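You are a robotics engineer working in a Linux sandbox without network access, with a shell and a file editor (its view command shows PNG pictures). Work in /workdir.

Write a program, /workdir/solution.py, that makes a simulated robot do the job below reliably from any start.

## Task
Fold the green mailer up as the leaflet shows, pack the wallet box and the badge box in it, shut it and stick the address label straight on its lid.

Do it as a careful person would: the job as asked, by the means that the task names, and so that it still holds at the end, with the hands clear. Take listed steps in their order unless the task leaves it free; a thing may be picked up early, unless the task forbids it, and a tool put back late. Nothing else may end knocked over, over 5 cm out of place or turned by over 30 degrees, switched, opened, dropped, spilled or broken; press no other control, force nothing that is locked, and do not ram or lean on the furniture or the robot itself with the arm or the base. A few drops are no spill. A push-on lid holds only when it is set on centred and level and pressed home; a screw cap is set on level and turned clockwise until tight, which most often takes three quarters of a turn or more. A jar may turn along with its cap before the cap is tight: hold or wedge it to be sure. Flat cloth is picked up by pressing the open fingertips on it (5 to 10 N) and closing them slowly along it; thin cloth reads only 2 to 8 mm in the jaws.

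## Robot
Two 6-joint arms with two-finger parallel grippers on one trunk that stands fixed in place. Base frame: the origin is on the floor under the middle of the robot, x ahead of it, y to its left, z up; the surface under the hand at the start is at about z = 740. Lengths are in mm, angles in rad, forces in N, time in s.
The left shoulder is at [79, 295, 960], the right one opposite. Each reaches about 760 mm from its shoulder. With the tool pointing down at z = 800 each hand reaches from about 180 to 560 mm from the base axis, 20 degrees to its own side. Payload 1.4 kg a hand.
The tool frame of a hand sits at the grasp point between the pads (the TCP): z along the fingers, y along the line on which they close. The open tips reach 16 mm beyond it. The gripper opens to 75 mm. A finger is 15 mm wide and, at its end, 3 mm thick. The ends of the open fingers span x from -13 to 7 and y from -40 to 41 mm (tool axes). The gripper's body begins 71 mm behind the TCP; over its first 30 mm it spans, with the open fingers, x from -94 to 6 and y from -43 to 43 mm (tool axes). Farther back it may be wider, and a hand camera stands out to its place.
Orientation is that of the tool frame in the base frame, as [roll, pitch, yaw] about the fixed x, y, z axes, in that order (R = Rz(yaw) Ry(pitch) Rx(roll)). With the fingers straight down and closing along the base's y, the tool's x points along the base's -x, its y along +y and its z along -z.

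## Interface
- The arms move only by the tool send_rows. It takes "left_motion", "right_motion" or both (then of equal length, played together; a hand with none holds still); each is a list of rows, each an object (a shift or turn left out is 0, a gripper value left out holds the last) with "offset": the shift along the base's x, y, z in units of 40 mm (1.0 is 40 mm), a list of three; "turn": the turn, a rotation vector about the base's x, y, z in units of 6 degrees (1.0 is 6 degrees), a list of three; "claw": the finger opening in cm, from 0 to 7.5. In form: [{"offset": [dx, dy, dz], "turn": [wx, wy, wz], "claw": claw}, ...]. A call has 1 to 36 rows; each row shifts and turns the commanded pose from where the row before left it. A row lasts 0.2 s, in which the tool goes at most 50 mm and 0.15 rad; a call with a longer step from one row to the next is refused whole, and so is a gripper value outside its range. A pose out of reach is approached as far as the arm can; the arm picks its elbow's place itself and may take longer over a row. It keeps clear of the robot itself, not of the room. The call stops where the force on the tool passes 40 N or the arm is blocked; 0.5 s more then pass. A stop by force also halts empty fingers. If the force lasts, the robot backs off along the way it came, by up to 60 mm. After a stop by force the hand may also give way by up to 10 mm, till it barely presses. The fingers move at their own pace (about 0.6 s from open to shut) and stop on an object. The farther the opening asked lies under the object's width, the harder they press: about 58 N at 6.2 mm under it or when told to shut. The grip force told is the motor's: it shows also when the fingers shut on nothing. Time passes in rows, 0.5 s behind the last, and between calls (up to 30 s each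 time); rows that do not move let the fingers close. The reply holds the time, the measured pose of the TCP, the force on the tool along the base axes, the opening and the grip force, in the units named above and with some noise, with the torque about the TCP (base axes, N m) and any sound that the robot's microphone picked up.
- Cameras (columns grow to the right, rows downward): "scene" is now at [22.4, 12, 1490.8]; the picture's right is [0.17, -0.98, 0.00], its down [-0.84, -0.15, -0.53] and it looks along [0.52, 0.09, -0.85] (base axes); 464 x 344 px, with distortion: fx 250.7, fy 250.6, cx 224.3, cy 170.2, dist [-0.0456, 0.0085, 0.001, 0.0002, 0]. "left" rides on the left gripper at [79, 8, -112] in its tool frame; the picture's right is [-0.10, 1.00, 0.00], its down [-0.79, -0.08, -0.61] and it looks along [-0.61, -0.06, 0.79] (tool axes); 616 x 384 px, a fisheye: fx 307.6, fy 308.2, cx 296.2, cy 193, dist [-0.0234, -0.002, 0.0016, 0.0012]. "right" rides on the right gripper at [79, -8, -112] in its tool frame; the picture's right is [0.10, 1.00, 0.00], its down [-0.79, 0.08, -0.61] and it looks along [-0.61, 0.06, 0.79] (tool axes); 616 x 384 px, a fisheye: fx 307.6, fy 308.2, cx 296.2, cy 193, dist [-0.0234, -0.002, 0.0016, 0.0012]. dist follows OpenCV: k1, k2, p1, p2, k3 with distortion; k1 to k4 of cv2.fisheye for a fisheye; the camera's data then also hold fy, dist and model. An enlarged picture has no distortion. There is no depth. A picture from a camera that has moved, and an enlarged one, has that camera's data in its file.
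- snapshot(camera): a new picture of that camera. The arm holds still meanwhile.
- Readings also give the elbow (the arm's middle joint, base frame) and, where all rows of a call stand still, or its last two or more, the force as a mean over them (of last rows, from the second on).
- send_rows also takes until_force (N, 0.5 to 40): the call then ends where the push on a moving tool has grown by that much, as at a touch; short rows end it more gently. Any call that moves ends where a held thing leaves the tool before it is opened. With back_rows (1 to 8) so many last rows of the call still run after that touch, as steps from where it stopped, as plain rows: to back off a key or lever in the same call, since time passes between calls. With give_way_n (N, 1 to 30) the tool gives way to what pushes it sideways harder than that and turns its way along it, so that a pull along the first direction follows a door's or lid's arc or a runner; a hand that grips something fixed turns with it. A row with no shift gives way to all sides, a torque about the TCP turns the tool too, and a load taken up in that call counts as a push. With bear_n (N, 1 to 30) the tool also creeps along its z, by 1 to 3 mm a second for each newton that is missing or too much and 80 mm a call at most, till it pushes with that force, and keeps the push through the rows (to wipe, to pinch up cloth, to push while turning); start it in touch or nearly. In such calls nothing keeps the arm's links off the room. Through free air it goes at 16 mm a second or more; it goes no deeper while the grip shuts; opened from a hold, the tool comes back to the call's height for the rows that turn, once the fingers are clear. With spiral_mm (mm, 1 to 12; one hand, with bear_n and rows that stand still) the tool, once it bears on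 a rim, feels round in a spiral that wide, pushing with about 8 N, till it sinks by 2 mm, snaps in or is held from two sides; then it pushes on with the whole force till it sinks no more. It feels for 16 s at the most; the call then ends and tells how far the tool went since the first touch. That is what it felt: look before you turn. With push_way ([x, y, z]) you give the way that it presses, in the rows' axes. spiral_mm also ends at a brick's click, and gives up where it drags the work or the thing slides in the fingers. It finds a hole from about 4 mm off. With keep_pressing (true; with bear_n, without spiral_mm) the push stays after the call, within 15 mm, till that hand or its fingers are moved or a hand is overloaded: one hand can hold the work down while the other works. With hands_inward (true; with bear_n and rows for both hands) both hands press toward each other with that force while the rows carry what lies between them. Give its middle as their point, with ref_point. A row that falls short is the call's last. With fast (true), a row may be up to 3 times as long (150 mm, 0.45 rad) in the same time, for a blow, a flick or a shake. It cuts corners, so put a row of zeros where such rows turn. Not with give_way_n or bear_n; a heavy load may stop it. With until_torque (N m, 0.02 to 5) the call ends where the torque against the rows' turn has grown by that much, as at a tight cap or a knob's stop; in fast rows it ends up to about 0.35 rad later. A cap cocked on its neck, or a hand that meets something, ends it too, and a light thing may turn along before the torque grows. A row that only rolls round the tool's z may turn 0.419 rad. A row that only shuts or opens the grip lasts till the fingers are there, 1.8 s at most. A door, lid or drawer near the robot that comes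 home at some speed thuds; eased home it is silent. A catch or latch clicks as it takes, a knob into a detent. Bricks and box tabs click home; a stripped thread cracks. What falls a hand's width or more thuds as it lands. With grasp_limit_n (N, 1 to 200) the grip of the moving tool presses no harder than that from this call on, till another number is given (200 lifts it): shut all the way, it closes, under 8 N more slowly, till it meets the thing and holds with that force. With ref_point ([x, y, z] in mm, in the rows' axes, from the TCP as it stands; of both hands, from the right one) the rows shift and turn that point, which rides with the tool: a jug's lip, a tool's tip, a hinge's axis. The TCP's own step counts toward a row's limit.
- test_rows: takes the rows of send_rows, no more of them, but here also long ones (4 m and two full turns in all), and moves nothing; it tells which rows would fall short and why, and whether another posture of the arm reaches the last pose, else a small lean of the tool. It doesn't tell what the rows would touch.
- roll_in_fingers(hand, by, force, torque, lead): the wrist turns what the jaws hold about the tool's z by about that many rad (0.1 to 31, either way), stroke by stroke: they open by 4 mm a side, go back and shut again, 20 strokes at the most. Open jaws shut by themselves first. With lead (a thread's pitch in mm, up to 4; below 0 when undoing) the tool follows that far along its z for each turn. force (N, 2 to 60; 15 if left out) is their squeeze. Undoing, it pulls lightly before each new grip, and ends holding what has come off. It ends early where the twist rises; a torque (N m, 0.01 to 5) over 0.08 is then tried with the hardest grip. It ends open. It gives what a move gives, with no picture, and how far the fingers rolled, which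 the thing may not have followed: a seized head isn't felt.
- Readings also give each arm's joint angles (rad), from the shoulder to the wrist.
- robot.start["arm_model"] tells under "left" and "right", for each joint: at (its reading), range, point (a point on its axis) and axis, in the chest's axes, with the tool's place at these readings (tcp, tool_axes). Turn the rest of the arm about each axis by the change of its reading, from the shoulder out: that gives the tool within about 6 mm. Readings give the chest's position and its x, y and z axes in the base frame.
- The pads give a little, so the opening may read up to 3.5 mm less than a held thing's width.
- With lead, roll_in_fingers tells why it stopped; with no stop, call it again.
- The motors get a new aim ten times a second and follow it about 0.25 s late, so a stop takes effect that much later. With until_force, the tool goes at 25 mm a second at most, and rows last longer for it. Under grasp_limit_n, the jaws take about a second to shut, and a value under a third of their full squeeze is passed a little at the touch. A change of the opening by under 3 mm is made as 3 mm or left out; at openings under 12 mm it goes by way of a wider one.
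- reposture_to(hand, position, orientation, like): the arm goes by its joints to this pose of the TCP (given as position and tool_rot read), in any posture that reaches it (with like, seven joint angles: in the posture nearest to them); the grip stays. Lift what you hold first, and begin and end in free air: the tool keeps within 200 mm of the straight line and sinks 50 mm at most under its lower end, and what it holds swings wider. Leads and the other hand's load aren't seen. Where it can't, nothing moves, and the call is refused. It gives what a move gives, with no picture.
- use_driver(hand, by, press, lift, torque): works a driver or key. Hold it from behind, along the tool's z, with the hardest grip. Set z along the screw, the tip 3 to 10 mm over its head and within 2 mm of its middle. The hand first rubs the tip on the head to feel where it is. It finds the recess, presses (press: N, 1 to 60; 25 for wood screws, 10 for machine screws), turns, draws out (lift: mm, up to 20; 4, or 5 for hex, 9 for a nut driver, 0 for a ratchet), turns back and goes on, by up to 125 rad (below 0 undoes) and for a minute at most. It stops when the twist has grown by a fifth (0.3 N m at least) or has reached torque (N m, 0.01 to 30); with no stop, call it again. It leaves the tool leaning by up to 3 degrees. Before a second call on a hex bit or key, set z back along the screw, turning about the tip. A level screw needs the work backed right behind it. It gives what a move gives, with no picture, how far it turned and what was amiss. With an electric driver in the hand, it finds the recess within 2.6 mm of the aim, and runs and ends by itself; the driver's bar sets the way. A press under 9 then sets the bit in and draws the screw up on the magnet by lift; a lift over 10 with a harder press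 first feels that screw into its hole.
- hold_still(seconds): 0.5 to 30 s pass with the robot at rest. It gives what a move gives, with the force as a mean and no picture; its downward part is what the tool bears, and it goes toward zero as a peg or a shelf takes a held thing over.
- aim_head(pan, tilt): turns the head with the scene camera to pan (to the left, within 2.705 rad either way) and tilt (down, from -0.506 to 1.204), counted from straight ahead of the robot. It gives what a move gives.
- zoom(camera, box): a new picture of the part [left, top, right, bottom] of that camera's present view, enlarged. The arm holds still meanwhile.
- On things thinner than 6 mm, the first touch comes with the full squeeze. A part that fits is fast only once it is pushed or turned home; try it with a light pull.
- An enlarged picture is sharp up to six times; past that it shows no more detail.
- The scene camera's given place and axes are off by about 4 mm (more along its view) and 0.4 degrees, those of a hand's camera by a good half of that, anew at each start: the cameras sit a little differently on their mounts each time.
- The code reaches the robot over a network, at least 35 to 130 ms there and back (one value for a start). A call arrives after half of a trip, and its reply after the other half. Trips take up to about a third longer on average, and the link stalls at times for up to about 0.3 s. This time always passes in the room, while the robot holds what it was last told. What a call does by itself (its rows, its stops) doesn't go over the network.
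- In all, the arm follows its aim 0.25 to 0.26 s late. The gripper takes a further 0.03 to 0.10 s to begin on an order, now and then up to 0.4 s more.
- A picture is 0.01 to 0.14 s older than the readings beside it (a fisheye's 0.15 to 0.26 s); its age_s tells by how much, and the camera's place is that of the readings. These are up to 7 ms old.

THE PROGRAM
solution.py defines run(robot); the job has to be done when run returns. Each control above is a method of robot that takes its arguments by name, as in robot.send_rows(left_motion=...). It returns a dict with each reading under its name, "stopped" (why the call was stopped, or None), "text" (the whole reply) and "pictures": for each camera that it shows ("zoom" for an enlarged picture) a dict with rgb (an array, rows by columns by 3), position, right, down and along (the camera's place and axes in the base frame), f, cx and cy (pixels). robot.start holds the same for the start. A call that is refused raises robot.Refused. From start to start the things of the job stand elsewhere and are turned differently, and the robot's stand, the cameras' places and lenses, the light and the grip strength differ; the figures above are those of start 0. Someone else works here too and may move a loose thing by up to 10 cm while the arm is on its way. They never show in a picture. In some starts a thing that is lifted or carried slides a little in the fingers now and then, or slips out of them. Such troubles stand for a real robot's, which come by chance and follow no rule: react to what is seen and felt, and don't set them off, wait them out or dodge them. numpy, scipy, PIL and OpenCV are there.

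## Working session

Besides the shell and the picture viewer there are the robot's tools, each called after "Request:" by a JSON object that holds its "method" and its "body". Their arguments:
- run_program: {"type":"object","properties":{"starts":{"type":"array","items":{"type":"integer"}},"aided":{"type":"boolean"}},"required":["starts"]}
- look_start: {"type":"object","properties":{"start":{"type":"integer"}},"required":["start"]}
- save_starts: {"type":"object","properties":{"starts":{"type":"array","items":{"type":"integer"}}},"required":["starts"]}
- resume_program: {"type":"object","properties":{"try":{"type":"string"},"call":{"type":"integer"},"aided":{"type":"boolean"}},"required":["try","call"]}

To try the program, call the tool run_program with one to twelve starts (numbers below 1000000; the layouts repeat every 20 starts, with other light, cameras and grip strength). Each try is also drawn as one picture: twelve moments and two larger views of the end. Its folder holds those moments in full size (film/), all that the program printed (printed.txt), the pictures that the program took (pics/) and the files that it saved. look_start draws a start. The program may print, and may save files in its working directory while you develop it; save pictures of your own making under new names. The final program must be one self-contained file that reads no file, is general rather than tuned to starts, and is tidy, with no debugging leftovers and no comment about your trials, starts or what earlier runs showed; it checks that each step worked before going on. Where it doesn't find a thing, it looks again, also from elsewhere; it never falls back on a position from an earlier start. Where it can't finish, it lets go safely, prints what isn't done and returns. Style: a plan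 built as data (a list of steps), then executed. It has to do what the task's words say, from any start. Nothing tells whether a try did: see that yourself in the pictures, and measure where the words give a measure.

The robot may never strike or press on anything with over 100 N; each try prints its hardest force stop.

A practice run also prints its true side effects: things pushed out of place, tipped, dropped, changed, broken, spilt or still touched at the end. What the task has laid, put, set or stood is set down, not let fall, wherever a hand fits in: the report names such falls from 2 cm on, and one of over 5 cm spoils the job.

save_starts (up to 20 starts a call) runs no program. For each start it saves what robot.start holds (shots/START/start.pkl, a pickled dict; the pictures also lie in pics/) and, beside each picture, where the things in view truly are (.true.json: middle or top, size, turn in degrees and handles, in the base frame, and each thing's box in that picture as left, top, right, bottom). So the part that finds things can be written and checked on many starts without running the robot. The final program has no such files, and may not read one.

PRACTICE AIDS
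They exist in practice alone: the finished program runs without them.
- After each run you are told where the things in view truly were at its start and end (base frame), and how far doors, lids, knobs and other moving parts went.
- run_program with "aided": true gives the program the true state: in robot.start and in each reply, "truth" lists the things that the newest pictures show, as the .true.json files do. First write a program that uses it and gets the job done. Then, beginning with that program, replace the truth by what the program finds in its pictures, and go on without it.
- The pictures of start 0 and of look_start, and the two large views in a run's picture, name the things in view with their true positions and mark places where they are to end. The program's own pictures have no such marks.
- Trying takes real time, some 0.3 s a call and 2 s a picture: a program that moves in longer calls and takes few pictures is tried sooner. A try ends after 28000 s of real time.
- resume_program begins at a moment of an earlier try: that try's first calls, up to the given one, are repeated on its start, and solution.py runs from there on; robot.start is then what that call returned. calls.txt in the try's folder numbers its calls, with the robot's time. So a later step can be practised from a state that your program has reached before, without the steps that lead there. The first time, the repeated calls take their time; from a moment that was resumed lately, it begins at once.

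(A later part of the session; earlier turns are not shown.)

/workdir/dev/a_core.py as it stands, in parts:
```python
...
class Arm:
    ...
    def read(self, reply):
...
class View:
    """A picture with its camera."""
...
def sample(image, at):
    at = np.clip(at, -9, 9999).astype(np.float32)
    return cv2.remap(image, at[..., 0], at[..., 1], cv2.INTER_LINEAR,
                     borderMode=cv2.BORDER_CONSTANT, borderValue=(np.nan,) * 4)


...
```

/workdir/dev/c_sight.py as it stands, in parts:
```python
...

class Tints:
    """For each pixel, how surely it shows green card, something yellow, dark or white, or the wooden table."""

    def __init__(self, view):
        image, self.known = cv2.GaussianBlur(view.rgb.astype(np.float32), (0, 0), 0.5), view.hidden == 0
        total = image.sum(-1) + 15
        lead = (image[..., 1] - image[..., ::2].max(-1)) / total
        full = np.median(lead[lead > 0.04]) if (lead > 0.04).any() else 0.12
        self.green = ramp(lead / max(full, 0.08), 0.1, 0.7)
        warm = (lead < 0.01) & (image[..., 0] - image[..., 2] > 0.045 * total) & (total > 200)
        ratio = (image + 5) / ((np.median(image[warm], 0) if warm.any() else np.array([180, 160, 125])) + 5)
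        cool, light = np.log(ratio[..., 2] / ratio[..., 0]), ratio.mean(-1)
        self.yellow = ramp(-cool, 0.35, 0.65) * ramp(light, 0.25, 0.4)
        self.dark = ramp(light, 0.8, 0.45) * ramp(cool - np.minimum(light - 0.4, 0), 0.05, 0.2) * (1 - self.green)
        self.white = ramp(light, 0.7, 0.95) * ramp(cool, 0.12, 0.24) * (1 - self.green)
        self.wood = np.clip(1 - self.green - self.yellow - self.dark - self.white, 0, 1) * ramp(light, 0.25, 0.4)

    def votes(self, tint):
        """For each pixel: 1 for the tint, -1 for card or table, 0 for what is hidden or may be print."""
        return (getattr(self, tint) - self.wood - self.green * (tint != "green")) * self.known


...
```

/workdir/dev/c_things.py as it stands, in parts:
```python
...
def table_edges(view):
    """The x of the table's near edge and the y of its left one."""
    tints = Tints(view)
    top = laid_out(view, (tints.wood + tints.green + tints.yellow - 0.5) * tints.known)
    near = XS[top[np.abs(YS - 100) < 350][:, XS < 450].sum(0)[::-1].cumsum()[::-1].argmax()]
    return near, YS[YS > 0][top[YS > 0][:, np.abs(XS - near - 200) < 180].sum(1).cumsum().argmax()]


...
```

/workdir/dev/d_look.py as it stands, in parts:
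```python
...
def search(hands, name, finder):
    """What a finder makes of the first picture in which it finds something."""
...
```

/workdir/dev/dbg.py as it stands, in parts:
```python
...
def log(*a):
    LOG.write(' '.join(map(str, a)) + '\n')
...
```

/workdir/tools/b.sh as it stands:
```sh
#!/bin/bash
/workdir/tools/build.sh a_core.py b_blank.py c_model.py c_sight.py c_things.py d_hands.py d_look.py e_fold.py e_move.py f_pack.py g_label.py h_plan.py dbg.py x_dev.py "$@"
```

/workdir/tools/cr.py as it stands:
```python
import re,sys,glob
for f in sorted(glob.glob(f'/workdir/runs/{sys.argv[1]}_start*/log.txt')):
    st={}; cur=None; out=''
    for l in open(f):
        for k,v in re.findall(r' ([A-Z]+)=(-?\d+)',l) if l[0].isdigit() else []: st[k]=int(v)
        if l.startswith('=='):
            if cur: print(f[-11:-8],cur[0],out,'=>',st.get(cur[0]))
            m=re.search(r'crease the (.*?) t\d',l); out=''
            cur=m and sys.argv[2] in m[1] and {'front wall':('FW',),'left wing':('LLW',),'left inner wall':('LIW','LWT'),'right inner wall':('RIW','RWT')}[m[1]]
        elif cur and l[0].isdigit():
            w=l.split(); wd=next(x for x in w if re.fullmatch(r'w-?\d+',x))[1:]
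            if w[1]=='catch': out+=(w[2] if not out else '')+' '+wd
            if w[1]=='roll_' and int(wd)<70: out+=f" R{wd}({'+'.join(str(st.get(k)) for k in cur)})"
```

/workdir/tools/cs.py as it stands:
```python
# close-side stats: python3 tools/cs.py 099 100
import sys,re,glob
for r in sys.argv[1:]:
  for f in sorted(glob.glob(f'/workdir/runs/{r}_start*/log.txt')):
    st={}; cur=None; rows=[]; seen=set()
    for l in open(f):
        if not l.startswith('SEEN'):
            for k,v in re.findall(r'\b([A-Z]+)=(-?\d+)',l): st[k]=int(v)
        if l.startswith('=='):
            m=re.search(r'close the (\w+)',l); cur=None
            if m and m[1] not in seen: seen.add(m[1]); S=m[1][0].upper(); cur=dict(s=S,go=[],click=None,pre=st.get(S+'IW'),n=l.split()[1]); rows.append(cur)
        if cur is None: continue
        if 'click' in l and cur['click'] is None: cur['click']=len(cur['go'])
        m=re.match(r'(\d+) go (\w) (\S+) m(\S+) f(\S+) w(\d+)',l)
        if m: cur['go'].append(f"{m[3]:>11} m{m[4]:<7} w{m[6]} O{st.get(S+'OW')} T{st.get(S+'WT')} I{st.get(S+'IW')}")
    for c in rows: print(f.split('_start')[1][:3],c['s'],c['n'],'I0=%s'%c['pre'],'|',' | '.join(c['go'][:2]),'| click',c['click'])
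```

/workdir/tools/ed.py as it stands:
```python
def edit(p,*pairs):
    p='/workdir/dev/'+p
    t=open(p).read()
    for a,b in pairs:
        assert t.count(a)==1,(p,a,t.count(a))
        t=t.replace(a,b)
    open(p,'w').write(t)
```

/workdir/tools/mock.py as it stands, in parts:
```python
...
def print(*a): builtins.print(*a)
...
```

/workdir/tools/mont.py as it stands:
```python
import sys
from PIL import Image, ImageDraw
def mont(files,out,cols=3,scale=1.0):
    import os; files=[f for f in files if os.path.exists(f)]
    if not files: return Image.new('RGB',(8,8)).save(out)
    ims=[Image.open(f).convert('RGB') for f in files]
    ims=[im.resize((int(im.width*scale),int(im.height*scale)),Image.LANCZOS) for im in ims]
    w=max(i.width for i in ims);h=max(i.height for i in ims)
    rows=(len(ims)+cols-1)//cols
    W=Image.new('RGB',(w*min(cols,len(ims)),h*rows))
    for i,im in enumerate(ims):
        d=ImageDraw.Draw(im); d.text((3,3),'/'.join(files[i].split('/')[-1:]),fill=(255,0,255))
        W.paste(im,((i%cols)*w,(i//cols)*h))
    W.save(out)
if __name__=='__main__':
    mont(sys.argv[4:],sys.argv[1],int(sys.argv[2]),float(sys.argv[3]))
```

```bash
cd /workdir; grep -H 'IN address' runs/120_*/log.txt | cut -c13-; python3 tools/cs.py 120; python3 tools/cr.py 120 inner; ls runs/120_start803; tail -12 runs/120_start803/log.txt | cut -c1-200
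```

```text
rt800/log.txt:  IN address label [20.4 -1.  61. ] 0.0 3 [799.0, 803.0]
rt800/log.txt:  IN address label [20.4 -0.8 60. ] 0.0 2 [798.0, 802.0]
rt802/log.txt:  IN address label [19.6  0.9 60. ] 1.0 3 [798.0, 802.0]
rt802/log.txt:  IN address label [20.  1. 60.] 0.0 2 [798.0, 802.0]
rt805/log.txt:  IN address label [376.1 -59.4  75. ] 24.0 0 [814.0, 816.0]
rt805/log.txt:  IN address label [376.1 -59.4  75. ] 24.0 0 [814.0, 816.0]
rt805/log.txt:  IN address label [18.  -1.7 61. ] -1.0 3 [799.0, 802.0]
rt805/log.txt:  IN address label [18.  -1.7 60. ] -1.0 2 [798.0, 802.0]
rt806/log.txt:  IN address label [21.  -0.4 60. ] 1.0 3 [798.0, 802.0]
rt806/log.txt:  IN address label [21.  -0.4 60. ] 1.0 3 [798.0, 802.0]
rt808/log.txt:  IN address label [21.1 -4.6 60. ] -1.0 3 [798.0, 803.0]
rt808/log.txt:  IN address label [21.1 -5.6 60. ] -1.0 3 [798.0, 802.0]
rt813/log.txt:  IN address label [23.8  8.5 61. ] 1.0 3 [799.0, 803.0]
rt813/log.txt:  IN address label [23.  9. 61.] 1.0 2 [798.0, 803.0]
rt815/log.txt:  IN address label [19.2  1.  60. ] -4.0 3 [798.0, 802.0]
rt815/log.txt:  IN address label [20.1 -0.1 60. ] -4.0 2 [798.0, 802.0]
rt816/log.txt:  IN address label [23.3  6.4 61. ] 1.0 3 [798.0, 804.0]
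rt816/log.txt:  IN address label [23.2  6.8 60. ] 2.0 2 [798.0, 802.0]
rt818/log.txt:  IN address label [20.1  3.7 60. ] -1.0 3 [798.0, 802.0]
rt818/log.txt:  IN address label [20.1  3.7 60. ] -1.0 2 [798.0, 802.0]
rt819/log.txt:  IN address label [24.2  0.9 60. ] 1.0 3 [798.0, 802.0]
rt819/log.txt:  IN address label [24.  1. 60.] 2.0 2 [798.0, 802.0]
800 L 314 I0=11 |    -72,0,54 m4,0,2   w56 O95 T54 I26 |   -75,-1,31 m3,1,2   w40 O89 T98 I27 | click 2
800 R 362 I0=17 |   67,-15,46 m1,5,10  w56 O87 T69 I35 |   76,-14,32 m-3,4,1  w41 O88 T98 I29 | click 2
802 L 361 I0=11 |  -70,-10,52 m3,0,4   w56 O90 T60 I26 |  -76,-12,25 m4,2,8   w41 O89 T88 I38 | click 2
802 R 406 I0=17 |    69,-4,50 m-2,4,7  w56 O86 T64 I34 |    75,-3,32 m-2,3,1  w40 O90 T99 I28 | click 2
805 L 371 I0=13 |  -69,-13,53 m2,3,3   w56 O86 T62 I32 |  -72,-13,30 m-1,3,3  w40 O88 T97 I32 | click 2
805 R 413 I0=7 |   69,-16,48 m-1,6,8  w56 O87 T76 I18 |   73,-16,29 m0,6,4   w40 O90 T99 I26 | click 3
806 L 330 I0=11 |  -73,-11,53 m5,1,3   w56 O92 T54 I29 |  -76,-15,28 m4,5,5   w40 O89 T93 I34 | click 3
806 R 373 I0=18 |   71,-10,52 m-4,0,4  w55 O90 T47 I37 |   78,-14,23 m-5,4,10 w41 O88 T98 I30 | click 3
808 L 308 I0=12 |  -69,-12,54 m1,2,2   w56 O86 T59 I31 |  -76,-12,29 m3,2,3   w40 O89 T97 I33 | click 2
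808 R 349 I0=19 |     71,0,54 m-3,0,2  w56 O89 T42 I39 |    75,-6,24 m-2,6,9  w42 O87 T93 I35 | click 3
813 L 400 I0=11 |  -70,-12,53 m2,2,3   w56 O91 T56 I27 |  -77,-15,26 m4,5,7   w41 O90 T97 I29 | click 2
813 R 442 I0=16 |   71,-13,51 m-3,3,5  w56 O84 T68 I32 |   75,-10,33 m-2,0,0  w40 O88 T98 I29 | click 2
815 L 276 I0=14 |   -72,-9,52 m5,-1,4  w56 O91 T56 I29 |  -78,-11,25 m5,1,7   w42 O89 T95 I35 | click 3
815 R 317 I0=14 |   69,-14,49 m-1,4,7  w56 O87 T69 I30 |   73,-15,24 m0,5,9   w47 O88 T98 I32 | click 2
816 L 284 I0=16 |  -71,-11,52 m4,1,4   w56 O91 T52 I35 |  -74,-11,27 m1,1,6   w40 O88 T98 I31 | click 2
816 R 365 I0=16 |   69,-14,52 m-1,4,4  w56 O89 T60 I34 |   75,-17,28 m-2,7,5  w40 O88 T98 I29 | click 3
817 L 333 I0=10 |  -71,-13,51 m3,3,5   w55 O87 T66 I26 |  -77,-13,38 m5,3,-5  w43 O90 T70 I21 | click None
818 L 327 I0=14 |  -74,-10,55 m6,0,1   w56 O92 T48 I31 |  -76,-14,29 m3,4,4   w40 O89 T93 I35 | click 3
818 R 368 I0=11 |   71,-11,52 m-3,1,4  w56 O89 T63 I25 |   75,-13,30 m-2,3,3  w40 O88 T98 I28 | click 3
819 L 352 I0=12 |    -74,3,55 m6,-3,1  w55 O94 T48 I28 |    -77,0,29 m5,0,4   w41 O89 T87 I40 | click 3
819 R 422 I0=14 |   66,-16,46 m1,6,10  w56 O88 T63 I32 |   75,-17,27 m-2,7,6  w40 O90 T98 I27 | click 3
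800 LIW l 59 55 R46(1+0) 48 66 R44(0+1) 62 62 R59(27+6) => 11
800 RIW r 44 60 55 R51(24+0) 55 56 R54(37+0) => 17
802 LIW l 45 61 60 R60(14+8) 56 54 R54(27+0) => 11
802 RIW r 44 45 56 56 R55(23+0) 66 65 R57(34+5) => 17
805 LIW l 46 63 63 R62(11+11) 60 60 R57(18+3) 56 55 R53(34+0) => 12
805 RIW r 59 53 R45(1+0) 67 67 R63(20+12) => 7
806 LIW l 66 64 R63(11+11) 56 55 R52(30+0) => 10
806 RIW r 44 46 55 55 R54(22+0) 64 61 R53(39+0) => 18
808 LIW l 60 60 R60(14+7) 44 59 59 R52(31+0) => 12
808 RIW r 44 60 56 R55(21+0) 62 59 R55(39+2) => 19
813 LIW l 46 66 66 R62(12+11) 62 62 R59(14+6) 55 55 R54(28+0) => 11
813 RIW r 44 62 62 R59(16+6) 59 56 R55(35+0) => 16
815 LIW l 45 60 60 R59(15+7) 54 51 R49(29+0) 60 63 R58(31+7) => 14
815 RIW r 44 62 62 R58(16+6) 55 55 R54(32+0) => 14
816 LIW l 45 64 60 R59(16+7) 63 59 R54(35+0) => 16
816 RIW r 44 49 60 R59(14+6) 60 60 R56(20+1) 59 56 R44(3+-2) 52 54 R46(2+-2) => 5
816 RIW r 57 56 R53(28+0) 60 59 R56(36+2) => 16
817 LIW l 45 64 64 R63(12+11) 59 59 R58(24+7) => 10
818 LIW l 67 67 R64(11+11) 60 60 R59(18+3) 55 55 R54(32+0) => 14
818 RIW r 45 57 56 R55(21+0) 65 61 R60(27+12) => 11
819 LIW l 66 66 R62(11+10) 59 55 R54(28+0) => 12
819 RIW r 45 60 59 R58(15+7) 45 50 55 R49(28+-1) 54 64 R51(34+-1) => 14
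047.pkl
095.pkl
095SEEN.png
095SEEN.view
143.pkl
143SEEN.png
143SEEN.view
191SEEN.png
191SEEN.view
191x.pkl
calls.txt
film
film.png
log.txt
pics
printed.txt
scene.png
scene.view
solution.py
96 surve l -266,-136,221 m2,0,-1 f0,0,0 w0 
96 surve r 571,231,222 m-2,-1,-2 f0,0,0 w0 
PRINT Trying to find the things and where the hands truly are: the label isn't to be seen.
SEEN  [283. 159.] -114 [290.0, 157.0, 741.0] -114.0 fit 3,3
edges -100.0 718.0 leaflet [476. 350.] -90
== 143 find the things and where the hands truly are t0 cpu38
144 surve l -265,-135,220 m0,0,0 f0,0,0 w0 
144 surve r 573,229,220 m-3,0,0 f0,0,0 w0 
PRINT Trying to find the things and where the hands truly are: the label isn't to be seen.
SEEN  [284. 159.] -113 [290.0, 157.0, 741.0] -114.0 fit 3,3
edges -100.0 718.0 leaflet [472. 370.] -90
PRINT STOPPED 4 tries to find the things and where the hands truly are have failed
```

```bash
cd /workdir && ls runs/120_start803/pics | head -50; grep -n -A45 'close the left' runs/120_start817/log.txt | cut -c1-190 | head -90
```

```text
000_left.json
000_left.png
000_right.json
000_right.png
000_scene.json
000_scene.png
004_scene.json
004_scene.png
005_scene.json
005_scene.png
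006_zoom.json
006_zoom.png
008_left.json
008_left.png
011_left.json
011_left.png
013_left.json
013_left.png
016_left.json
016_left.png
018_left.json
018_left.png
021_left.json
021_left.png
023_left.json
023_left.png
028_right.json
028_right.png
030_right.json
030_right.png
033_right.json
033_right.png
035_right.json
035_right.png
038_right.json
038_right.png
040_right.json
040_right.png
043_right.json
043_right.png
046_scene.json
046_scene.png
047_scene.json
047_scene.png
049_scene.json
049_scene.png
051_scene.json
051_scene.png
053_left.json
053_left.png
263:== 333 close the left side t0 cpu193
264:  need close the left side 0.55
265-335 bear r 30,-28,-1 m-5,8,7 f-1,0,-20 w0 FW=82 LBE=76 M=[402,18,741]-90
266-338 go l -71,-13,51 m3,3,5 f0,0,0 w55 BW=74 FW=77 LBE=90 LFE=88 LIW=26 LLW=-5 LOW=87 LWT=66
267-  need stand the walls up 0.76
268-341 settl r 70,1,79 m0,1,4 f0,0,1 w58 LBE=88 LIW=25 M=[402,17,741]-90 RLW=-1
269-342 settl r 69,2,83 m1,0,0 f1,0,1 w58 
270-343 bear_ r 75,-3,47 m-7,7,6 f-4,3,-13 w21 FW=92 LBE=89 LFE=89 LWT=67 RFE=77
271-344 go l -77,-13,38 m5,3,-5 f9,3,-27 w43 LIW=21 LOW=90 LWT=70 RBE=77
272-348 go l -61,3,73 m-11,-13,-40 f6,3,-29 w38 LBE=88 LIW=13 LLW=-5 LOW=84 LWT=82 M=[414,15,741]-97 RBE=82 RFE=79
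273-352 go l -62,2,73 m-11,-12,-40 f6,4,-30 w39 LBE=87 LIW=19 LOW=79 LWT=81 M=[415,15,741]-97 RBE=83 RFE=80
274-356 go l -61,0,73 m-12,-10,-40 f6,4,-30 w38 FW=92 LIW=22 LOW=78 LWT=80 M=[421,15,741]-101 RBE=85 RFE=79
275-357 go l -112,-11,84 m2,1,1 f0,0,0 w58 BW=86 LIW=13 LOW=43 LWT=49 M=[421,15,741]-100 RBE=86 RFE=80
276-359 clear r 102,5,82 m0,-3,-3 f1,0,1 w21 BW=80 FW=82 L=-0 LBE=76 RBE=76 RFE=74 RIW=0
277-SEEN LOW=44 LWT=105(49) LIW=87(13) [430.   9.] -101 [421.0, 15.0, 741.0] -100.0 fit 4,8
278:== 361 close the left side t0 cpu214
279-  DRAG to [410.  10.] -90
280-  need slide the mailer 1.12
281-  need slide the mailer 1.25
282-362 trave l -55,-25,62 m-5,0,-32 f-2,2,-13 w0 BW=77 FW=79 LBE=97 LFE=86 LIW=53 LLW=-5 LOW=77 LWT=56 M=[421,14,741]-100
283-363 bear l -45,-26,49 m-15,1,-44 f-4,4,-26 w1 BW=84 LBE=132 LFE=105 LIW=75 LOW=92 LWT=38
284-   ! 365 ['stopped in row 3 (left hand): the force on the tool passed its limit at 40 N (the readings are from after the stop); the commanded pose is now the measured one']
285-365 bear r 117,-31,14 m0,0,0 f0,0,0 w0 LBE=87 LFE=86 LIW=68 LOW=79 LWT=49 M=[429,30,741]-104 RIW=0
286:PRINT Trying to close the left side: a move was stopped in row 3 (left hand): the force on the tool passed its limit at 40 N (the readings are from after the stop); the commanded pose is
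287-366 clear l -42,-37,46 m7,-1,3 f0,0,2 w22 BW=79 LBE=78 LFE=78 LIW=51 LOW=52 M=[429,29,741]-104
288-368 clear r 128,-39,59 m0,-1,-2 f0,0,0 w22 L=-0 RLW=-1
289-SEEN FW=78? LFE=72(79) LBE=24? LOW=52 LWT=102(50) LIW=96(51) [439.  24.] -105 [429.0, 29.0, 741.0] -104.0 fit 6
290:== 372 close the left side t0 cpu271
291-  DRAG to [410.  10.] -90
292-  need slide the mailer 1.15
293-  need slide the mailer 1.17
294-373 trave l -51,-31,63 m-9,6,-34 f-1,3,-15 w0 LBE=107 LFE=107 LIW=74 LLW=-5 LOW=69 LWT=39 M=[428,26,741]-103
295-374 bear l -40,-33,51 m-20,8,-47 f-1,4,-30 w0 BW=92 FW=92 L=-1 LBE=152 LFE=153 LIW=78 LOW=83 LWT=34
296-376 bear r 120,-31,0 m-5,6,4 f-1,0,-8 w0 LBE=149 LFE=149 LIW=81 LOW=85 LWT=31 M=[429,26,741]-103 RBE=76 RIW=0
297-377 pull l -36,-35,52 m5,-29,-48 f3,0,-23 w0 LBE=148 LFE=148 LOW=86
298-377 pull r 141,-23,1 m-2,4,4 f4,1,-2 w0 
299-378 follo l -36,-34,52 m5,-29,-48 f3,0,-23 w0 
300-378 follo r 141,-24,0 m-2,4,4 f4,1,-2 w0 
301-379 follo l -37,-37,47 m6,-27,-43 f3,-2,-25 w0 LOW=87
302-379 follo r 141,-23,1 m-2,3,3 f4,1,-2 w0 
303-380 follo l -36,-37,47 m6,-27,-43 f3,-2,-25 w0 LBE=147
304-380 follo r 141,-22,1 m-3,3,3 f4,2,-1 w0 
305-381 follo l -36,-36,47 m5,-27,-43 f3,-2,-25 w0 LIW=83 LWT=30
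306-381 follo r 141,-22,1 m-3,3,3 f4,2,-1 w0 
307-SEEN FW=82? LFE=88 LBE=89? LOW=41 LWT=99(45) LIW=97(47) [437.  23.] -104 [428.0, 29.0, 742.0] -104.0 fit 9
308-  DRAG to [410.  10.] -90
309-  need slide the mailer 1.03
310-  need slide the mailer 1.19
311-387 trave l -46,-23,58 m-14,-2,-28 f-2,2,-12 w0 BW=87 FW=82 L=-1 LBE=133 LFE=89 LIW=72 LLW=-5 LOW=77 LWT=41 M=[428,27,741]-103
312-388 bear l -44,-27,49 m-16,2,-44 f-4,4,-27 w0 BW=92 L=-5 LBE=146 LIW=82 LOW=82 LWT=32
313-390 bear r 117,-28,1 m-2,3,3 f-1,0,-7 w0 LBE=140 LIW=87 LOW=85 LWT=27 RIW=0
314-391 pull l -37,-28,50 m5,-34,-45 f3,-1,-20 w0 LBE=139 LOW=86
315-391 pull r 139,-22,2 m-2,3,3 f6,1,-2 w0 
316-392 follo l -35,-28,49 m3,-34,-44 f2,-1,-19 w0 
317-392 follo r 139,-22,1 m-2,3,3 f6,1,-2 w0 
318-393 follo l -35,-31,45 m2,-31,-40 f3,-4,-21 w0 LBE=138 LIW=90 LOW=87 LWT=24
319-393 follo r 139,-22,1 m-2,2,3 f5,1,-2 w0 
320-394 follo l -34,-31,46 m1,-31,-41 f2,-4,-22 w0 
321-394 follo r 139,-21,2 m-2,2,3 f5,2,-1 w0 
322-395 follo l -33,-31,45 m0,-31,-40 f2,-4,-21 w0 LBE=137 LIW=91 LOW=88 LWT=23
323-395 follo r 139,-20,2 m-2,1,3 f5,2,-1 w0 
324-SEEN FW=66? LOW=33(40) LWT=99(38) LIW=97(43) [436.  25.] -103 [425.0, 31.0, 742.0] -103.0 fit 10
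325-  DRAG to [410.  10.] -90
326-  need slide the mailer 1.21
327-  need slide the mailer 1.15
328-401 trave l -55,-20,62 m-5,-5,-33 f-3,3,-12 w0 BW=79 FW=66 L=-1 LBE=89 LFE=104 LIW=73 LLW=-5 LOW=72 LWT=39 M=[424,27,741]-102
329-402 bear l -37,-24,46 m-23,-1,-42 f-6,4,-25 w0 FW=85 LBE=117 LFE=165 LOW=94 LWT=37
330-   ! 403 ['stopped in row 14 (left hand): the force on the tool passed its limit at 40 N (the readings are from after the stop); the commanded pose is now the measured one']
331:PRINT Trying to close the left side: a move was stopped in row 14 (left hand): the force on the tool passed its limit at 40 N (the readings are from after the stop); the commanded pose i
332-404 clear l -48,-30,47 m6,-2,3 f1,0,2 w22 BW=78 FW=75 LBE=86 LFE=98 LIW=51 LOW=53 LWT=49 M=[429,47,741]-107
333-406 clear r 327,25,145 m-2,-4,-3 f0,0,0 w22 M=[428,47,741]-107 RLW=-1 ROW=0
334-SEEN FW=74? LFE=99 LBE=12? LOW=48 LWT=103(46) LIW=99(48) [438.  42.] -107 [428.0, 47.0, 741.0] -107.0 fit 10,10
335-== 410 tip the front wall upright t0 cpu421
336-  need stand the walls up 1.5
337-412 bear_ r 86,-9,43 m-3,-3,6 f0,-1,-4 w0 FW=92 LBE=86 LFE=98 M=[429,47,741]-107 RFE=73
338-SEEN FW=81? LWT=105(46) LIW=99(48) [438.  42.] -107 [429.0, 47.0, 741.0] -107.0 fit 10,10
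339:== 416 close the left side t0 cpu429
340-  DRAG to [410.  10.] -90
341-  need slide the mailer 0.7
342-  need slide the mailer 1.03
343-418 trave l -63,38,31 m3,-13,-3 f0,0,0 w0 BW=79 FW=82 L=-0 LBE=74 LFE=97 LIW=69 LLW=-5 LOW=7 LWT=66 M=[402,-15,742]-118
344-419 bear l -63,30,10 m3,-5,-6 f0,1,-11 w0 BW=75 LBE=85 LIW=103 LWT=76 M=[406,-25,742]-112
345-421 bear r 112,-33,13 m3,8,-9 f-5,0,-13 w0 BW=81 LIW=106 LWT=73 RBE=80 RFE=72
346-422 pull l -36,-2,10 m10,-9,-7 f4,-3,-4 w0 BW=88 FW=78 LIW=100 LWT=83 M=[405,-54,741]-97 RBE=52 RFE=49
347-422 pull r 165,-13,2 m-9,5,3 f2,2,-5 w0 
348-423 follo l -36,-2,10 m10,-9,-6 f4,-3,-4 w0 
349-423 follo r 165,-13,2 m-9,5,3 f2,2,-5 w0 
350-424 follo l -36,-3,10 m10,-8,-6 f6,-4,-5 w0 LIW=98 LWT=85
351-424 follo r 165,-13,2 m-9,6,3 f2,2,-4 w0 
352-425 follo l -34,-4,9 m8,-8,-6 f7,-6,-6 w0 LIW=88 LWT=95 M=[405,-54,741]-96
```

```bash
cd /workdir && python3 tools/mont.py /tmp/m.png 2 1.4 runs/120_start803/pics/004_scene.png runs/120_start817/pics/$(ls runs/120_start817/pics | grep -E '36[01]_zoom.png' | head -1) ; ls runs/120_start817/pics | grep -E '^3[3-6].*png'
```

```text
341_zoom.png
356_zoom.pngTraceback (most recent call last):
  File "/workdir/tools/mont.py", line 16, in <module>
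    mont(sys.argv[4:],sys.argv[1],int(sys.argv[2]),float(sys.argv[3]))
    ~~~~^^^^^^^^^^^^^^^^^^^^^^^^^^^^^^^^^^^^^^^^^^^^^^^^^^^^^^^^^^^^^^
  File "/workdir/tools/mont.py", line 6, in mont
    ims=[Image.open(f).convert('RGB') for f in files]
         ~~~~~~~~~~^^^
    fp = builtins.open(filename, "rb")
IsADirectoryError: [Errno 21] Is a directory: 'runs/120_start817/pics/'
```

View /tmp/m.png

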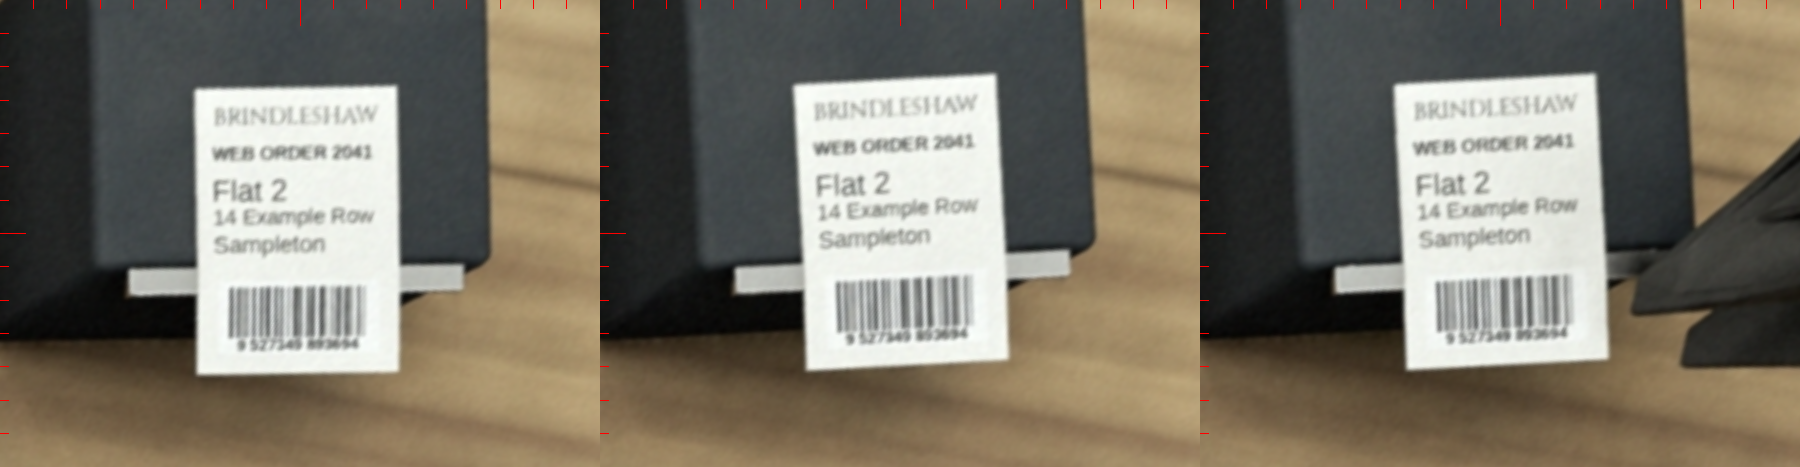

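```bash
cd /workdir && ls runs/120_start817/*.png | tr '\n' ' '; python3 tools/mont.py /tmp/m.png 2 1.3 runs/120_start803/pics/004_scene.png runs/120_start817/361SEEN.png
```

```text
runs/120_start817/042over.png runs/120_start817/055SEEN.png runs/120_start817/059over.png runs/120_start817/068SEEN.png runs/120_start817/092SEEN.png runs/120_start817/124SEEN.png runs/120_start817/135SEEN.png runs/120_start817/146SEEN.png runs/120_start817/157SEEN.png runs/120_start817/171SEEN.png runs/120_start817/183SEEN.png runs/120_start817/194SEEN.png runs/120_start817/205SEEN.png runs/120_start817/215SEEN.png runs/120_start817/229SEEN.png runs/120_start817/239SEEN.png runs/120_start817/249SEEN.png runs/120_start817/263SEEN.png runs/120_start817/273SEEN.png runs/120_start817/292SEEN.png runs/120_start817/306SEEN.png runs/120_start817/320SEEN.png runs/120_start817/326SEEN.png runs/120_start817/333SEEN.png runs/120_start817/361SEEN.png runs/120_start817/372SEEN.png runs/120_start817/386SEEN.png runs/120_start817/400SEEN.png runs/120_start817/410SEEN.png runs/120_start817/416SEEN.png runs/120_start817/431SEEN.png runs/120_start817/477SEEN.png runs/120_start817/film.png runs/120_start817/scene.png 
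```

View /tmp/m.png

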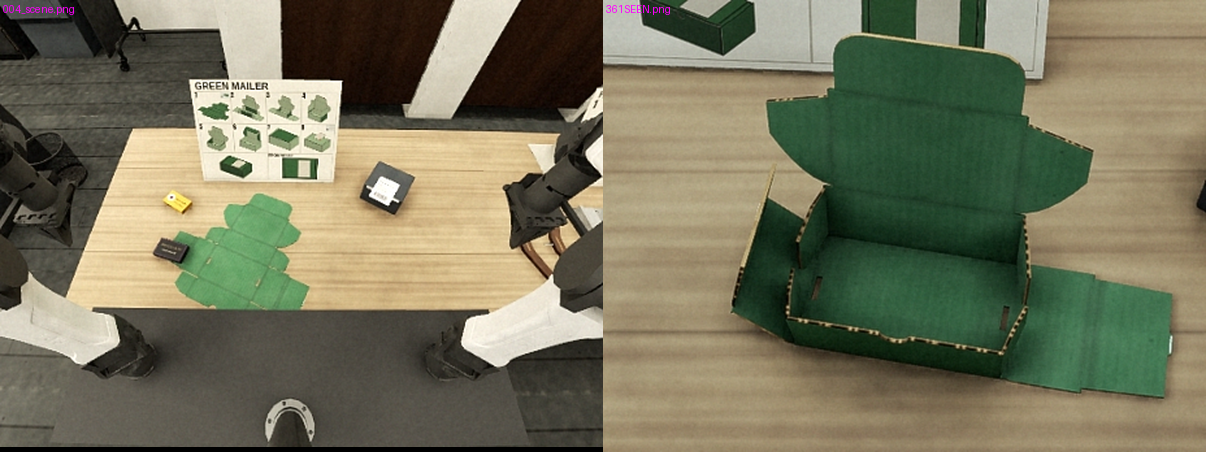

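```bash
cd /workdir && cat tools/ck.py | head -30; cat > /tmp/te.py <<'E'
import sys,glob,json,pickle; sys.argv=['x']
import numpy as np, cv2
exec(open('/tmp/all_now.py').read())
from PIL import Image
def load(p):
    j=json.load(open(p+'.json')); return j
print(load('/workdir/runs/120_start803/pics/004_scene'))
E
cat dev/{a_core,b_blank,c_model,c_sight,c_things,d_hands,d_look,e_fold,e_move,f_pack,g_label,h_plan}.py > /tmp/all_now.py; python3 /tmp/te.py; ls shots | wc -l; grep -h '^edges' runs/1[0-2]*_start*/log.txt | awk '{print $2,$3}' | sort -n | uniq -c | tr '\n' ';'
```

```text
# offline look at a checkpoint: python3 tools/ck.py RUN_startK/NNN 'code'
import sys
_a=sys.argv[1:]; sys.argv=[0,'']
exec(open('/workdir/tools/dry2.py').read())
class _R:
    start=st; calls=0; Refused=Exception
def load(path):
    global rig
    import __main__
    d=restore(_R(),path); rig=d["rig"]; [setattr(a,"shunned",[]) for a in rig.arms.values()]; return d['hands']
h=load(_a[0]); exec(_a[1])
{'position': [21.1, 0.1, 1488.3], 'right': [0.0018, -1.0, 0.0], 'down': [-0.867, -0.0015, -0.4983], 'along': [0.4983, 0.0009, -0.867], 'f': 219.8, 'cx': 224.3, 'cy': 170.2, 'fy': 219.7, 'dist': [-0.0456, 0.0085, 0.001, 0.0002, 0], 'model': 'radial', 'age_s': 0.046}
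20
      1 -100.0 714.0;      2 -100.0 718.0;      1 -100.0 726.0;      2 76.0 658.0;      1 180.0 554.0;      2 184.0 450.0;      1 184.0 490.0;      1 184.0 494.0;      1 184.0 506.0;      1 184.0 566.0;      1 184.0 606.0;      1 184.0 614.0;      1 188.0 442.0;      1 188.0 450.0;      1 188.0 494.0;      1 188.0 502.0;      2 188.0 538.0;      1 188.0 542.0;      1 188.0 546.0;      2 188.0 550.0;      1 188.0 554.0;      1 188.0 558.0;      1 188.0 590.0;      1 188.0 598.0;      1 188.0 602.0;      1 192.0 462.0;      1 192.0 498.0;      2 192.0 554.0;      2 192.0 558.0;      1 192.0 598.0;      1 192.0 606.0;      1 192.0 610.0;      1 196.0 446.0;      1 196.0 502.0;      1 196.0 510.0;      2 196.0 550.0;      1 196.0 558.0;      2 200.0 498.0;      2 200.0 502.0;      1 200.0 510.0;      1 200.0 514.0;      1 200.0 542.0;      1 200.0 550.0;      1 200.0 562.0;      1 200.0 662.0;      1 204.0 506.0;      2 204.0 510.0;      1 204.0 542.0;      1 204.0 562.0;      1 204.0 566.0;      2 204.0 650.0;      1 208.0 554.0;      1 208.0 562.0;      1 236.0 602.0;      1 240.0 542.0;      1 244.0 598.0;      1 248.0 498.0;      1 248.0 502.0;      2 248.0 558.0;      1 248.0 602.0;      1 252.0 510.0;      1 252.0 546.0;      1 252.0 610.0;      1 252.0 646.0;      2 252.0 658.0;      1 252.0 662.0;      1 256.0 658.0;      1 260.0 546.0;      1 260.0 598.0;      1 292.0 494.0;      2 292.0 502.0;      1 292.0 610.0;      1 300.0 506.0;      1 304.0 522.0;      1 308.0 606.0;
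```

```bash
cd /workdir && cat > /tmp/te.py <<'E'
import sys,glob,json,pickle; 
import numpy as np, cv2
exec(open('/tmp/all_now.py').read())
from PIL import Image
def load(p):
    j=json.load(open(p+'.json')); j['rgb']=np.array(Image.open(p+'.png').convert('RGB')); return View(j)
v=load('/workdir/runs/120_start803/pics/004_scene')
t=Tints(v)
for name,(r,c) in dict(trunk=(300,230),trunk2=(250,150),table=(200,300),table2=(150,110),floor=(100,60)).items():
    print(name,v.rgb[r,c],[round(float(getattr(t,k)[r,c]),2) for k in ('wood','dark','white','yellow','green')])
image = cv2.GaussianBlur(v.rgb.astype(np.float32), (0, 0), 0.5); total=image.sum(-1)+15
lead = (image[..., 1] - image[..., ::2].max(-1)) / total
warm = (lead < 0.01) & (image[..., 0] - image[..., 2] > 0.045 * total) & (total > 200)
print(np.median(image[warm],0),warm.mean())
v2=glob.glob('/workdir/runs/*/log.txt')
E
python3 /tmp/te.py; grep -l '^edges 76' runs/*/log.txt
```

```text
trunk [86 81 72] [1.0, 0.0, 0.0, 0.0, 0.0]
trunk2 [72 71 62] [1.0, 0.0, 0.0, 0.0, 0.0]
table [219 193 144] [1.0, 0.0, 0.0, 0.0, 0.0]
table2 [224 197 151] [1.0, 0.0, 0.0, 0.0, 0.0]
floor [91 88 77] [1.0, 0.0, 0.0, 0.0, 0.0]
[106.16792 101.53618  88.35758] 0.5412928528468324
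runs/109_start308/log.txt
```

```bash
cd /workdir && cat > /tmp/te2.py <<'E'
import sys,glob,json,pickle,random,re,collections
import numpy as np, cv2
def refs(rgb):
    image = cv2.GaussianBlur(rgb.astype(np.float32), (0, 0), 0.5); total=image.sum(-1)+15
    lead = (image[..., 1] - image[..., ::2].max(-1)) / total
    w=image[...,0]-image[...,2]
    warm = (lead < 0.01) & (w > 0.045 * total) & (total > 200)
    if not warm.any(): return None
    old=np.median(image[warm],0)
    warm2=warm&(w<0.27*total)
    if not warm2.any(): return None
    px=image[warm2]; wt=w[warm2]**2
    o=np.argsort(px.sum(1)); c=np.cumsum(wt[o]); k=np.searchsorted(c,c[-1]/2)
    new=np.median(px[o[max(k-100,0):k+100]],0)
    new2=np.average(px,0,wt)
    return old,new,new2,warm.mean()
out=collections.defaultdict(list)
for d in sorted(glob.glob('runs/1[0-2]*_start*')):
    fs=sorted(glob.glob(d+'/pics/*.png'))
    if len(fs)<20 or int(d[5:8]) in range(114,120): continue
    sc=[f for f in fs if 'scene' in f][1]
    for f in [sc]+random.Random(1).sample(fs,8):
        r=refs(cv2.imread(f)[:,:,::-1])
        if r is None: continue
        kind=re.search(r'_(\w+)\.png',f[-14:])[1]
        out[kind].append((np.abs(r[0]-r[1]).max(),f,*r))
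for k,v in out.items():
    v.sort(key=lambda x:-x[0]); print(k,len(v),np.percentile([x[0] for x in v],[50,90,97]).round())
    for x in v[:7]: print('  ',x[1][5:],x[2].round(),x[3].round(),x[4].round(),round(x[5],2))
w=np.array([(x[3][0]-x[3][2])/(x[3].sum()+15) for x in out['scene']]); print(np.percentile(w,[0,5,50,95,100]))
E
python3 /tmp/te2.py
```

```text
Traceback (most recent call last):
  File "/tmp/te2.py", line 21, in <module>
    sc=[f for f in fs if 'scene' in f][1]
       ~~~~~~~~~~~~~~~~~~~~~~~~~~~~~~~^^^
IndexError: list index out of range
```

```bash
cd /workdir && sed -i "s/sc=\[f for f in fs if 'scene' in f\]\[1\]/sc=([f for f in fs if 'scene' in f]*2)[1]/" /tmp/te2.py && python3 /tmp/te2.py
```

```text
Traceback (most recent call last):
  File "/tmp/te2.py", line 21, in <module>
    sc=([f for f in fs if 'scene' in f]*2)[1]
       ~~~~~~~~~~~~~~~~~~~~~~~~~~~~~~~~~~~^^^
IndexError: list index out of range
```

```bash
cd /workdir && sed -i "s/sc=(\[f for f in fs if 'scene' in f\]\*2)\[1\]/sc=([f for f in fs if 'scene' in f]+fs)[1]/" /tmp/te2.py && python3 /tmp/te2.py
```

```text
scene 114 [ 1.  4. 19.]
   120_start803/pics/004_scene.png [106. 102.  88.] [219. 194. 145.] [212. 188. 142.] 0.54
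   109_start312/pics/034_scene.png [214. 150. 100.] [233. 161. 106.] [221. 158. 113.] 0.47
   109_start312/pics/004_scene.png [214. 150. 100.] [233. 161. 106.] [221. 158. 113.] 0.47
   109_start312/pics/003_scene.png [214. 150. 100.] [233. 161. 106.] [221. 158. 113.] 0.47
   109_start312/pics/068_scene.png [214. 151. 100.] [233. 160. 106.] [221. 158. 113.] 0.47
   110_start407/pics/004_scene.png [185. 153. 114.] [193. 159. 118.] [190. 157. 118.] 0.39
   120_start816/pics/003_scene.png [191. 164. 124.] [197. 168. 126.] [192. 165. 124.] 0.22
left 145 [ 2.  6. 10.]
   112_start606/pics/012_left.png [197. 174. 134.] [213. 191. 151.] [205. 184. 145.] 0.29
   113_start711/pics/548_left.png [158. 134. 109.] [175. 147. 114.] [166. 141. 110.] 0.23
   109_start301/pics/010_left.png [192. 177. 144.] [185. 166. 132.] [182. 164. 132.] 0.17
   113_start709/pics/012_left.png [185. 156. 119.] [198. 168. 128.] [187. 158. 122.] 0.22
   113_start715/pics/012_left.png [161. 135. 106.] [171. 144. 114.] [163. 138. 109.] 0.2
   110_start403/pics/012_left.png [185. 165. 140.] [191. 172. 149.] [189. 167. 125.] 0.19
   100_start210/pics/012_left.png [187. 160. 122.] [195. 165. 129.] [192. 164. 128.] 0.28
right 153 [1. 3. 6.]
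   120_start803/pics/033_right.png [217. 186. 138.] [232. 198. 153.] [220. 188. 141.] 0.27
   112_start606/pics/031_right.png [252. 239. 195.] [248. 227. 184.] [238. 222. 179.] 0.18
   113_start715/pics/031_right.png [178. 153. 122.] [186. 160. 128.] [179. 153. 122.] 0.2
   111_start516/pics/031_right.png [188. 163. 126.] [194. 168. 133.] [193. 167. 127.] 0.18
   120_start813/pics/031_right.png [164. 146. 122.] [170. 152. 127.] [156. 138. 116.] 0.17
   110_start407/pics/033_right.png [199. 161. 118.] [204. 166. 123.] [196. 160. 118.] 0.22
   100_start213/pics/037_right.png [174. 154. 124.] [179. 158. 126.] [169. 149. 119.] 0.28
zoom 353 [2. 5. 7.]
   109_start312/pics/350_zoom.png [170. 110.  68.] [186. 136.  98.] [189. 136.  95.] 0.6
   109_start312/pics/290_zoom.png [167. 108.  67.] [185. 124.  78.] [172. 119.  77.] 0.54
   109_start312/pics/117_zoom.png [178. 116.  72.] [193. 129.  81.] [183. 124.  78.] 0.42
   120_start813/pics/697_zoom.png [144. 127. 104.] [154. 136. 112.] [147. 130. 107.] 0.56
   120_start819/pics/715_zoom.png [141. 120.  93.] [149. 128. 100.] [148. 127.  99.] 0.43
   112_start609/pics/088_zoom.png [189. 180. 157.] [195. 188. 164.] [207. 193. 131.] 0.83
   111_start518/pics/676_zoom.png [126. 109.  82.] [134. 115.  87.] [131. 114.  86.] 0.43
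[0.04823103 0.07191874 0.10481792 0.14292154 0.2479444 ]
```

```bash
cd /workdir && python3 - <<'E'
import sys; sys.path.insert(0,'/workdir/tools')
from ed import edit
edit('c_sight.py',
('''class Tints:
''','''def wood_colour(pixels):
    """The table's colour among pixels that aren't green. The floor may look warm too, but much less so."""
    warmth, total = pixels[:, 0] - pixels[:, 2], pixels.sum(1) + 15
    warm = (warmth > 0.045 * total) & (warmth < 0.3 * total) & (total > 200)
    if not warm.any():
        return np.array([180, 160, 125])
    return np.median(pixels[warm & (warmth > 0.5 * np.percentile(warmth[warm], 80))], 0)


class Tints:
'''),
('''        total = image.sum(-1) + 15
        lead = (image[..., 1] - image[..., ::2].max(-1)) / total
''','''        lead = (image[..., 1] - image[..., ::2].max(-1)) / (image.sum(-1) + 15)
'''),
('''        warm = (lead < 0.01) & (image[..., 0] - image[..., 2] > 0.045 * total) & (total > 200)
        ratio = (image + 5) / ((np.median(image[warm], 0) if warm.any() else np.array([180, 160, 125])) + 5)
''','''        ratio = (image + 5) / (wood_colour(image[lead < 0.01]) + 5)
'''))
E
cat dev/{a_core,b_blank,c_model,c_sight,c_things,d_hands,d_look,e_fold,e_move,f_pack,g_label,h_plan}.py > /tmp/all_now.py
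cat > /tmp/te3.py <<'E'
import sys,glob,json,pickle,random,re,collections
exec(open('/tmp/all_now.py').read())
from PIL import Image
def load(p):
    j=json.load(open(p[:-4]+'.json')); j['rgb']=np.array(Image.open(p).convert('RGB')); return View(j)
out=collections.defaultdict(list); E=collections.defaultdict(list)
for d in sorted(glob.glob('runs/*_start*')):
    fs=sorted(glob.glob(d+'/pics/*.png')); n=int(d[5:8])
    if len(fs)<20 or n<99 or n in range(114,120): continue
    sc=[f for f in fs if 'scene' in f][1:2]
    if sc and int(sc[0].split('/')[-1][:3])<8:
        v=load(sc[0]); E[int(d.split('start')[1])%20].append((*map(int,table_edges(v)),d[-3:]))
    for f in sc+random.Random(1).sample(fs,6):
        image=cv2.GaussianBlur(cv2.imread(f)[:,:,::-1].astype(np.float32),(0,0),.5); total=image.sum(-1)+15
        lead = (image[..., 1] - image[..., ::2].max(-1)) / total
        warm = (lead < 0.01) & (image[...,0]-image[...,2] > 0.045 * total) & (total > 200)
        if not warm.any(): continue
        old=np.median(image[warm],0); new=wood_colour(image[lead<.01])
        out[re.search(r'_(\w+)\.png',f[-14:])[1]].append((np.abs(old-new).max(),f,old,new))
for k,v in out.items():
    v.sort(key=lambda x:-x[0]); print(k,len(v),np.percentile([x[0] for x in v],[50,90,97]).round())
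    for x in v[:3]: print('  ',x[1][5:],x[2].round(),x[3].round())
for k in sorted(E): print(k,' '.join(f'{a},{b}' for a,b,c in E[k]))
E
python3 /tmp/te3.py
```

```text
scene 132 [0. 1. 8.]
   120_start803/pics/004_scene.png [106. 102.  88.] [220. 195. 146.]
   109_start312/pics/034_scene.png [214. 150. 100.] [229. 164. 114.]
   109_start312/pics/003_scene.png [214. 150. 100.] [230. 164. 114.]
left 140 [1. 3. 7.]
   112_start606/pics/012_left.png [197. 174. 134.] [215. 194. 154.]
   113_start709/pics/012_left.png [185. 156. 119.] [196. 166. 127.]
   099_start102/pics/011_left.png [198. 175. 141.] [206. 185. 151.]
zoom 261 [0. 1. 2.]
   120_start816/pics/060_zoom.png [160. 130.  92.] [157. 125.  90.]
   110_start412/pics/546_zoom.png [178. 145. 104.] [177. 142. 100.]
   111_start505/pics/710_zoom.png [130. 110.  80.] [130. 109.  78.]
right 131 [0. 1. 2.]
   120_start803/pics/033_right.png [217. 186. 138.] [234. 201. 154.]
   112_start606/pics/031_right.png [252. 239. 195.] [253. 243. 200.]
   112_start606/pics/036_right.png [247. 227. 186.] [248. 230. 188.]
0 244,578 260,598 244,598 248,602 252,610 236,602
1 188,606 192,606 192,610 184,614 188,598
2 188,470 184,450 188,442 184,450 192,462 188,450 196,446
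3 188,606 188,602 184,606 192,598 188,590 188,614
4 184,546 192,558 180,554 188,538 192,558 188,546
5 208,554 204,566 200,542 188,558 208,562 204,562 200,550
6 200,510 200,502 200,506 200,514
7 200,642 204,650 208,650 200,662
8 248,654 252,658 252,642 252,662 256,658
9 192,550 196,550 184,566 188,554 192,554
10 260,546 252,546 248,558 248,558 240,542
11 204,510 204,510 200,498 204,506
12 292,502 296,502 292,498 300,506 304,522
13 188,550 188,550 192,554
14 308,606 292,610
15 196,502 184,506 188,494 200,498 192,498
16 248,498 252,510 248,502
17 200,562 196,558 204,542
18 200,562 188,538 188,542 196,550
19 192,494 196,510 184,494 188,502 184,490
```

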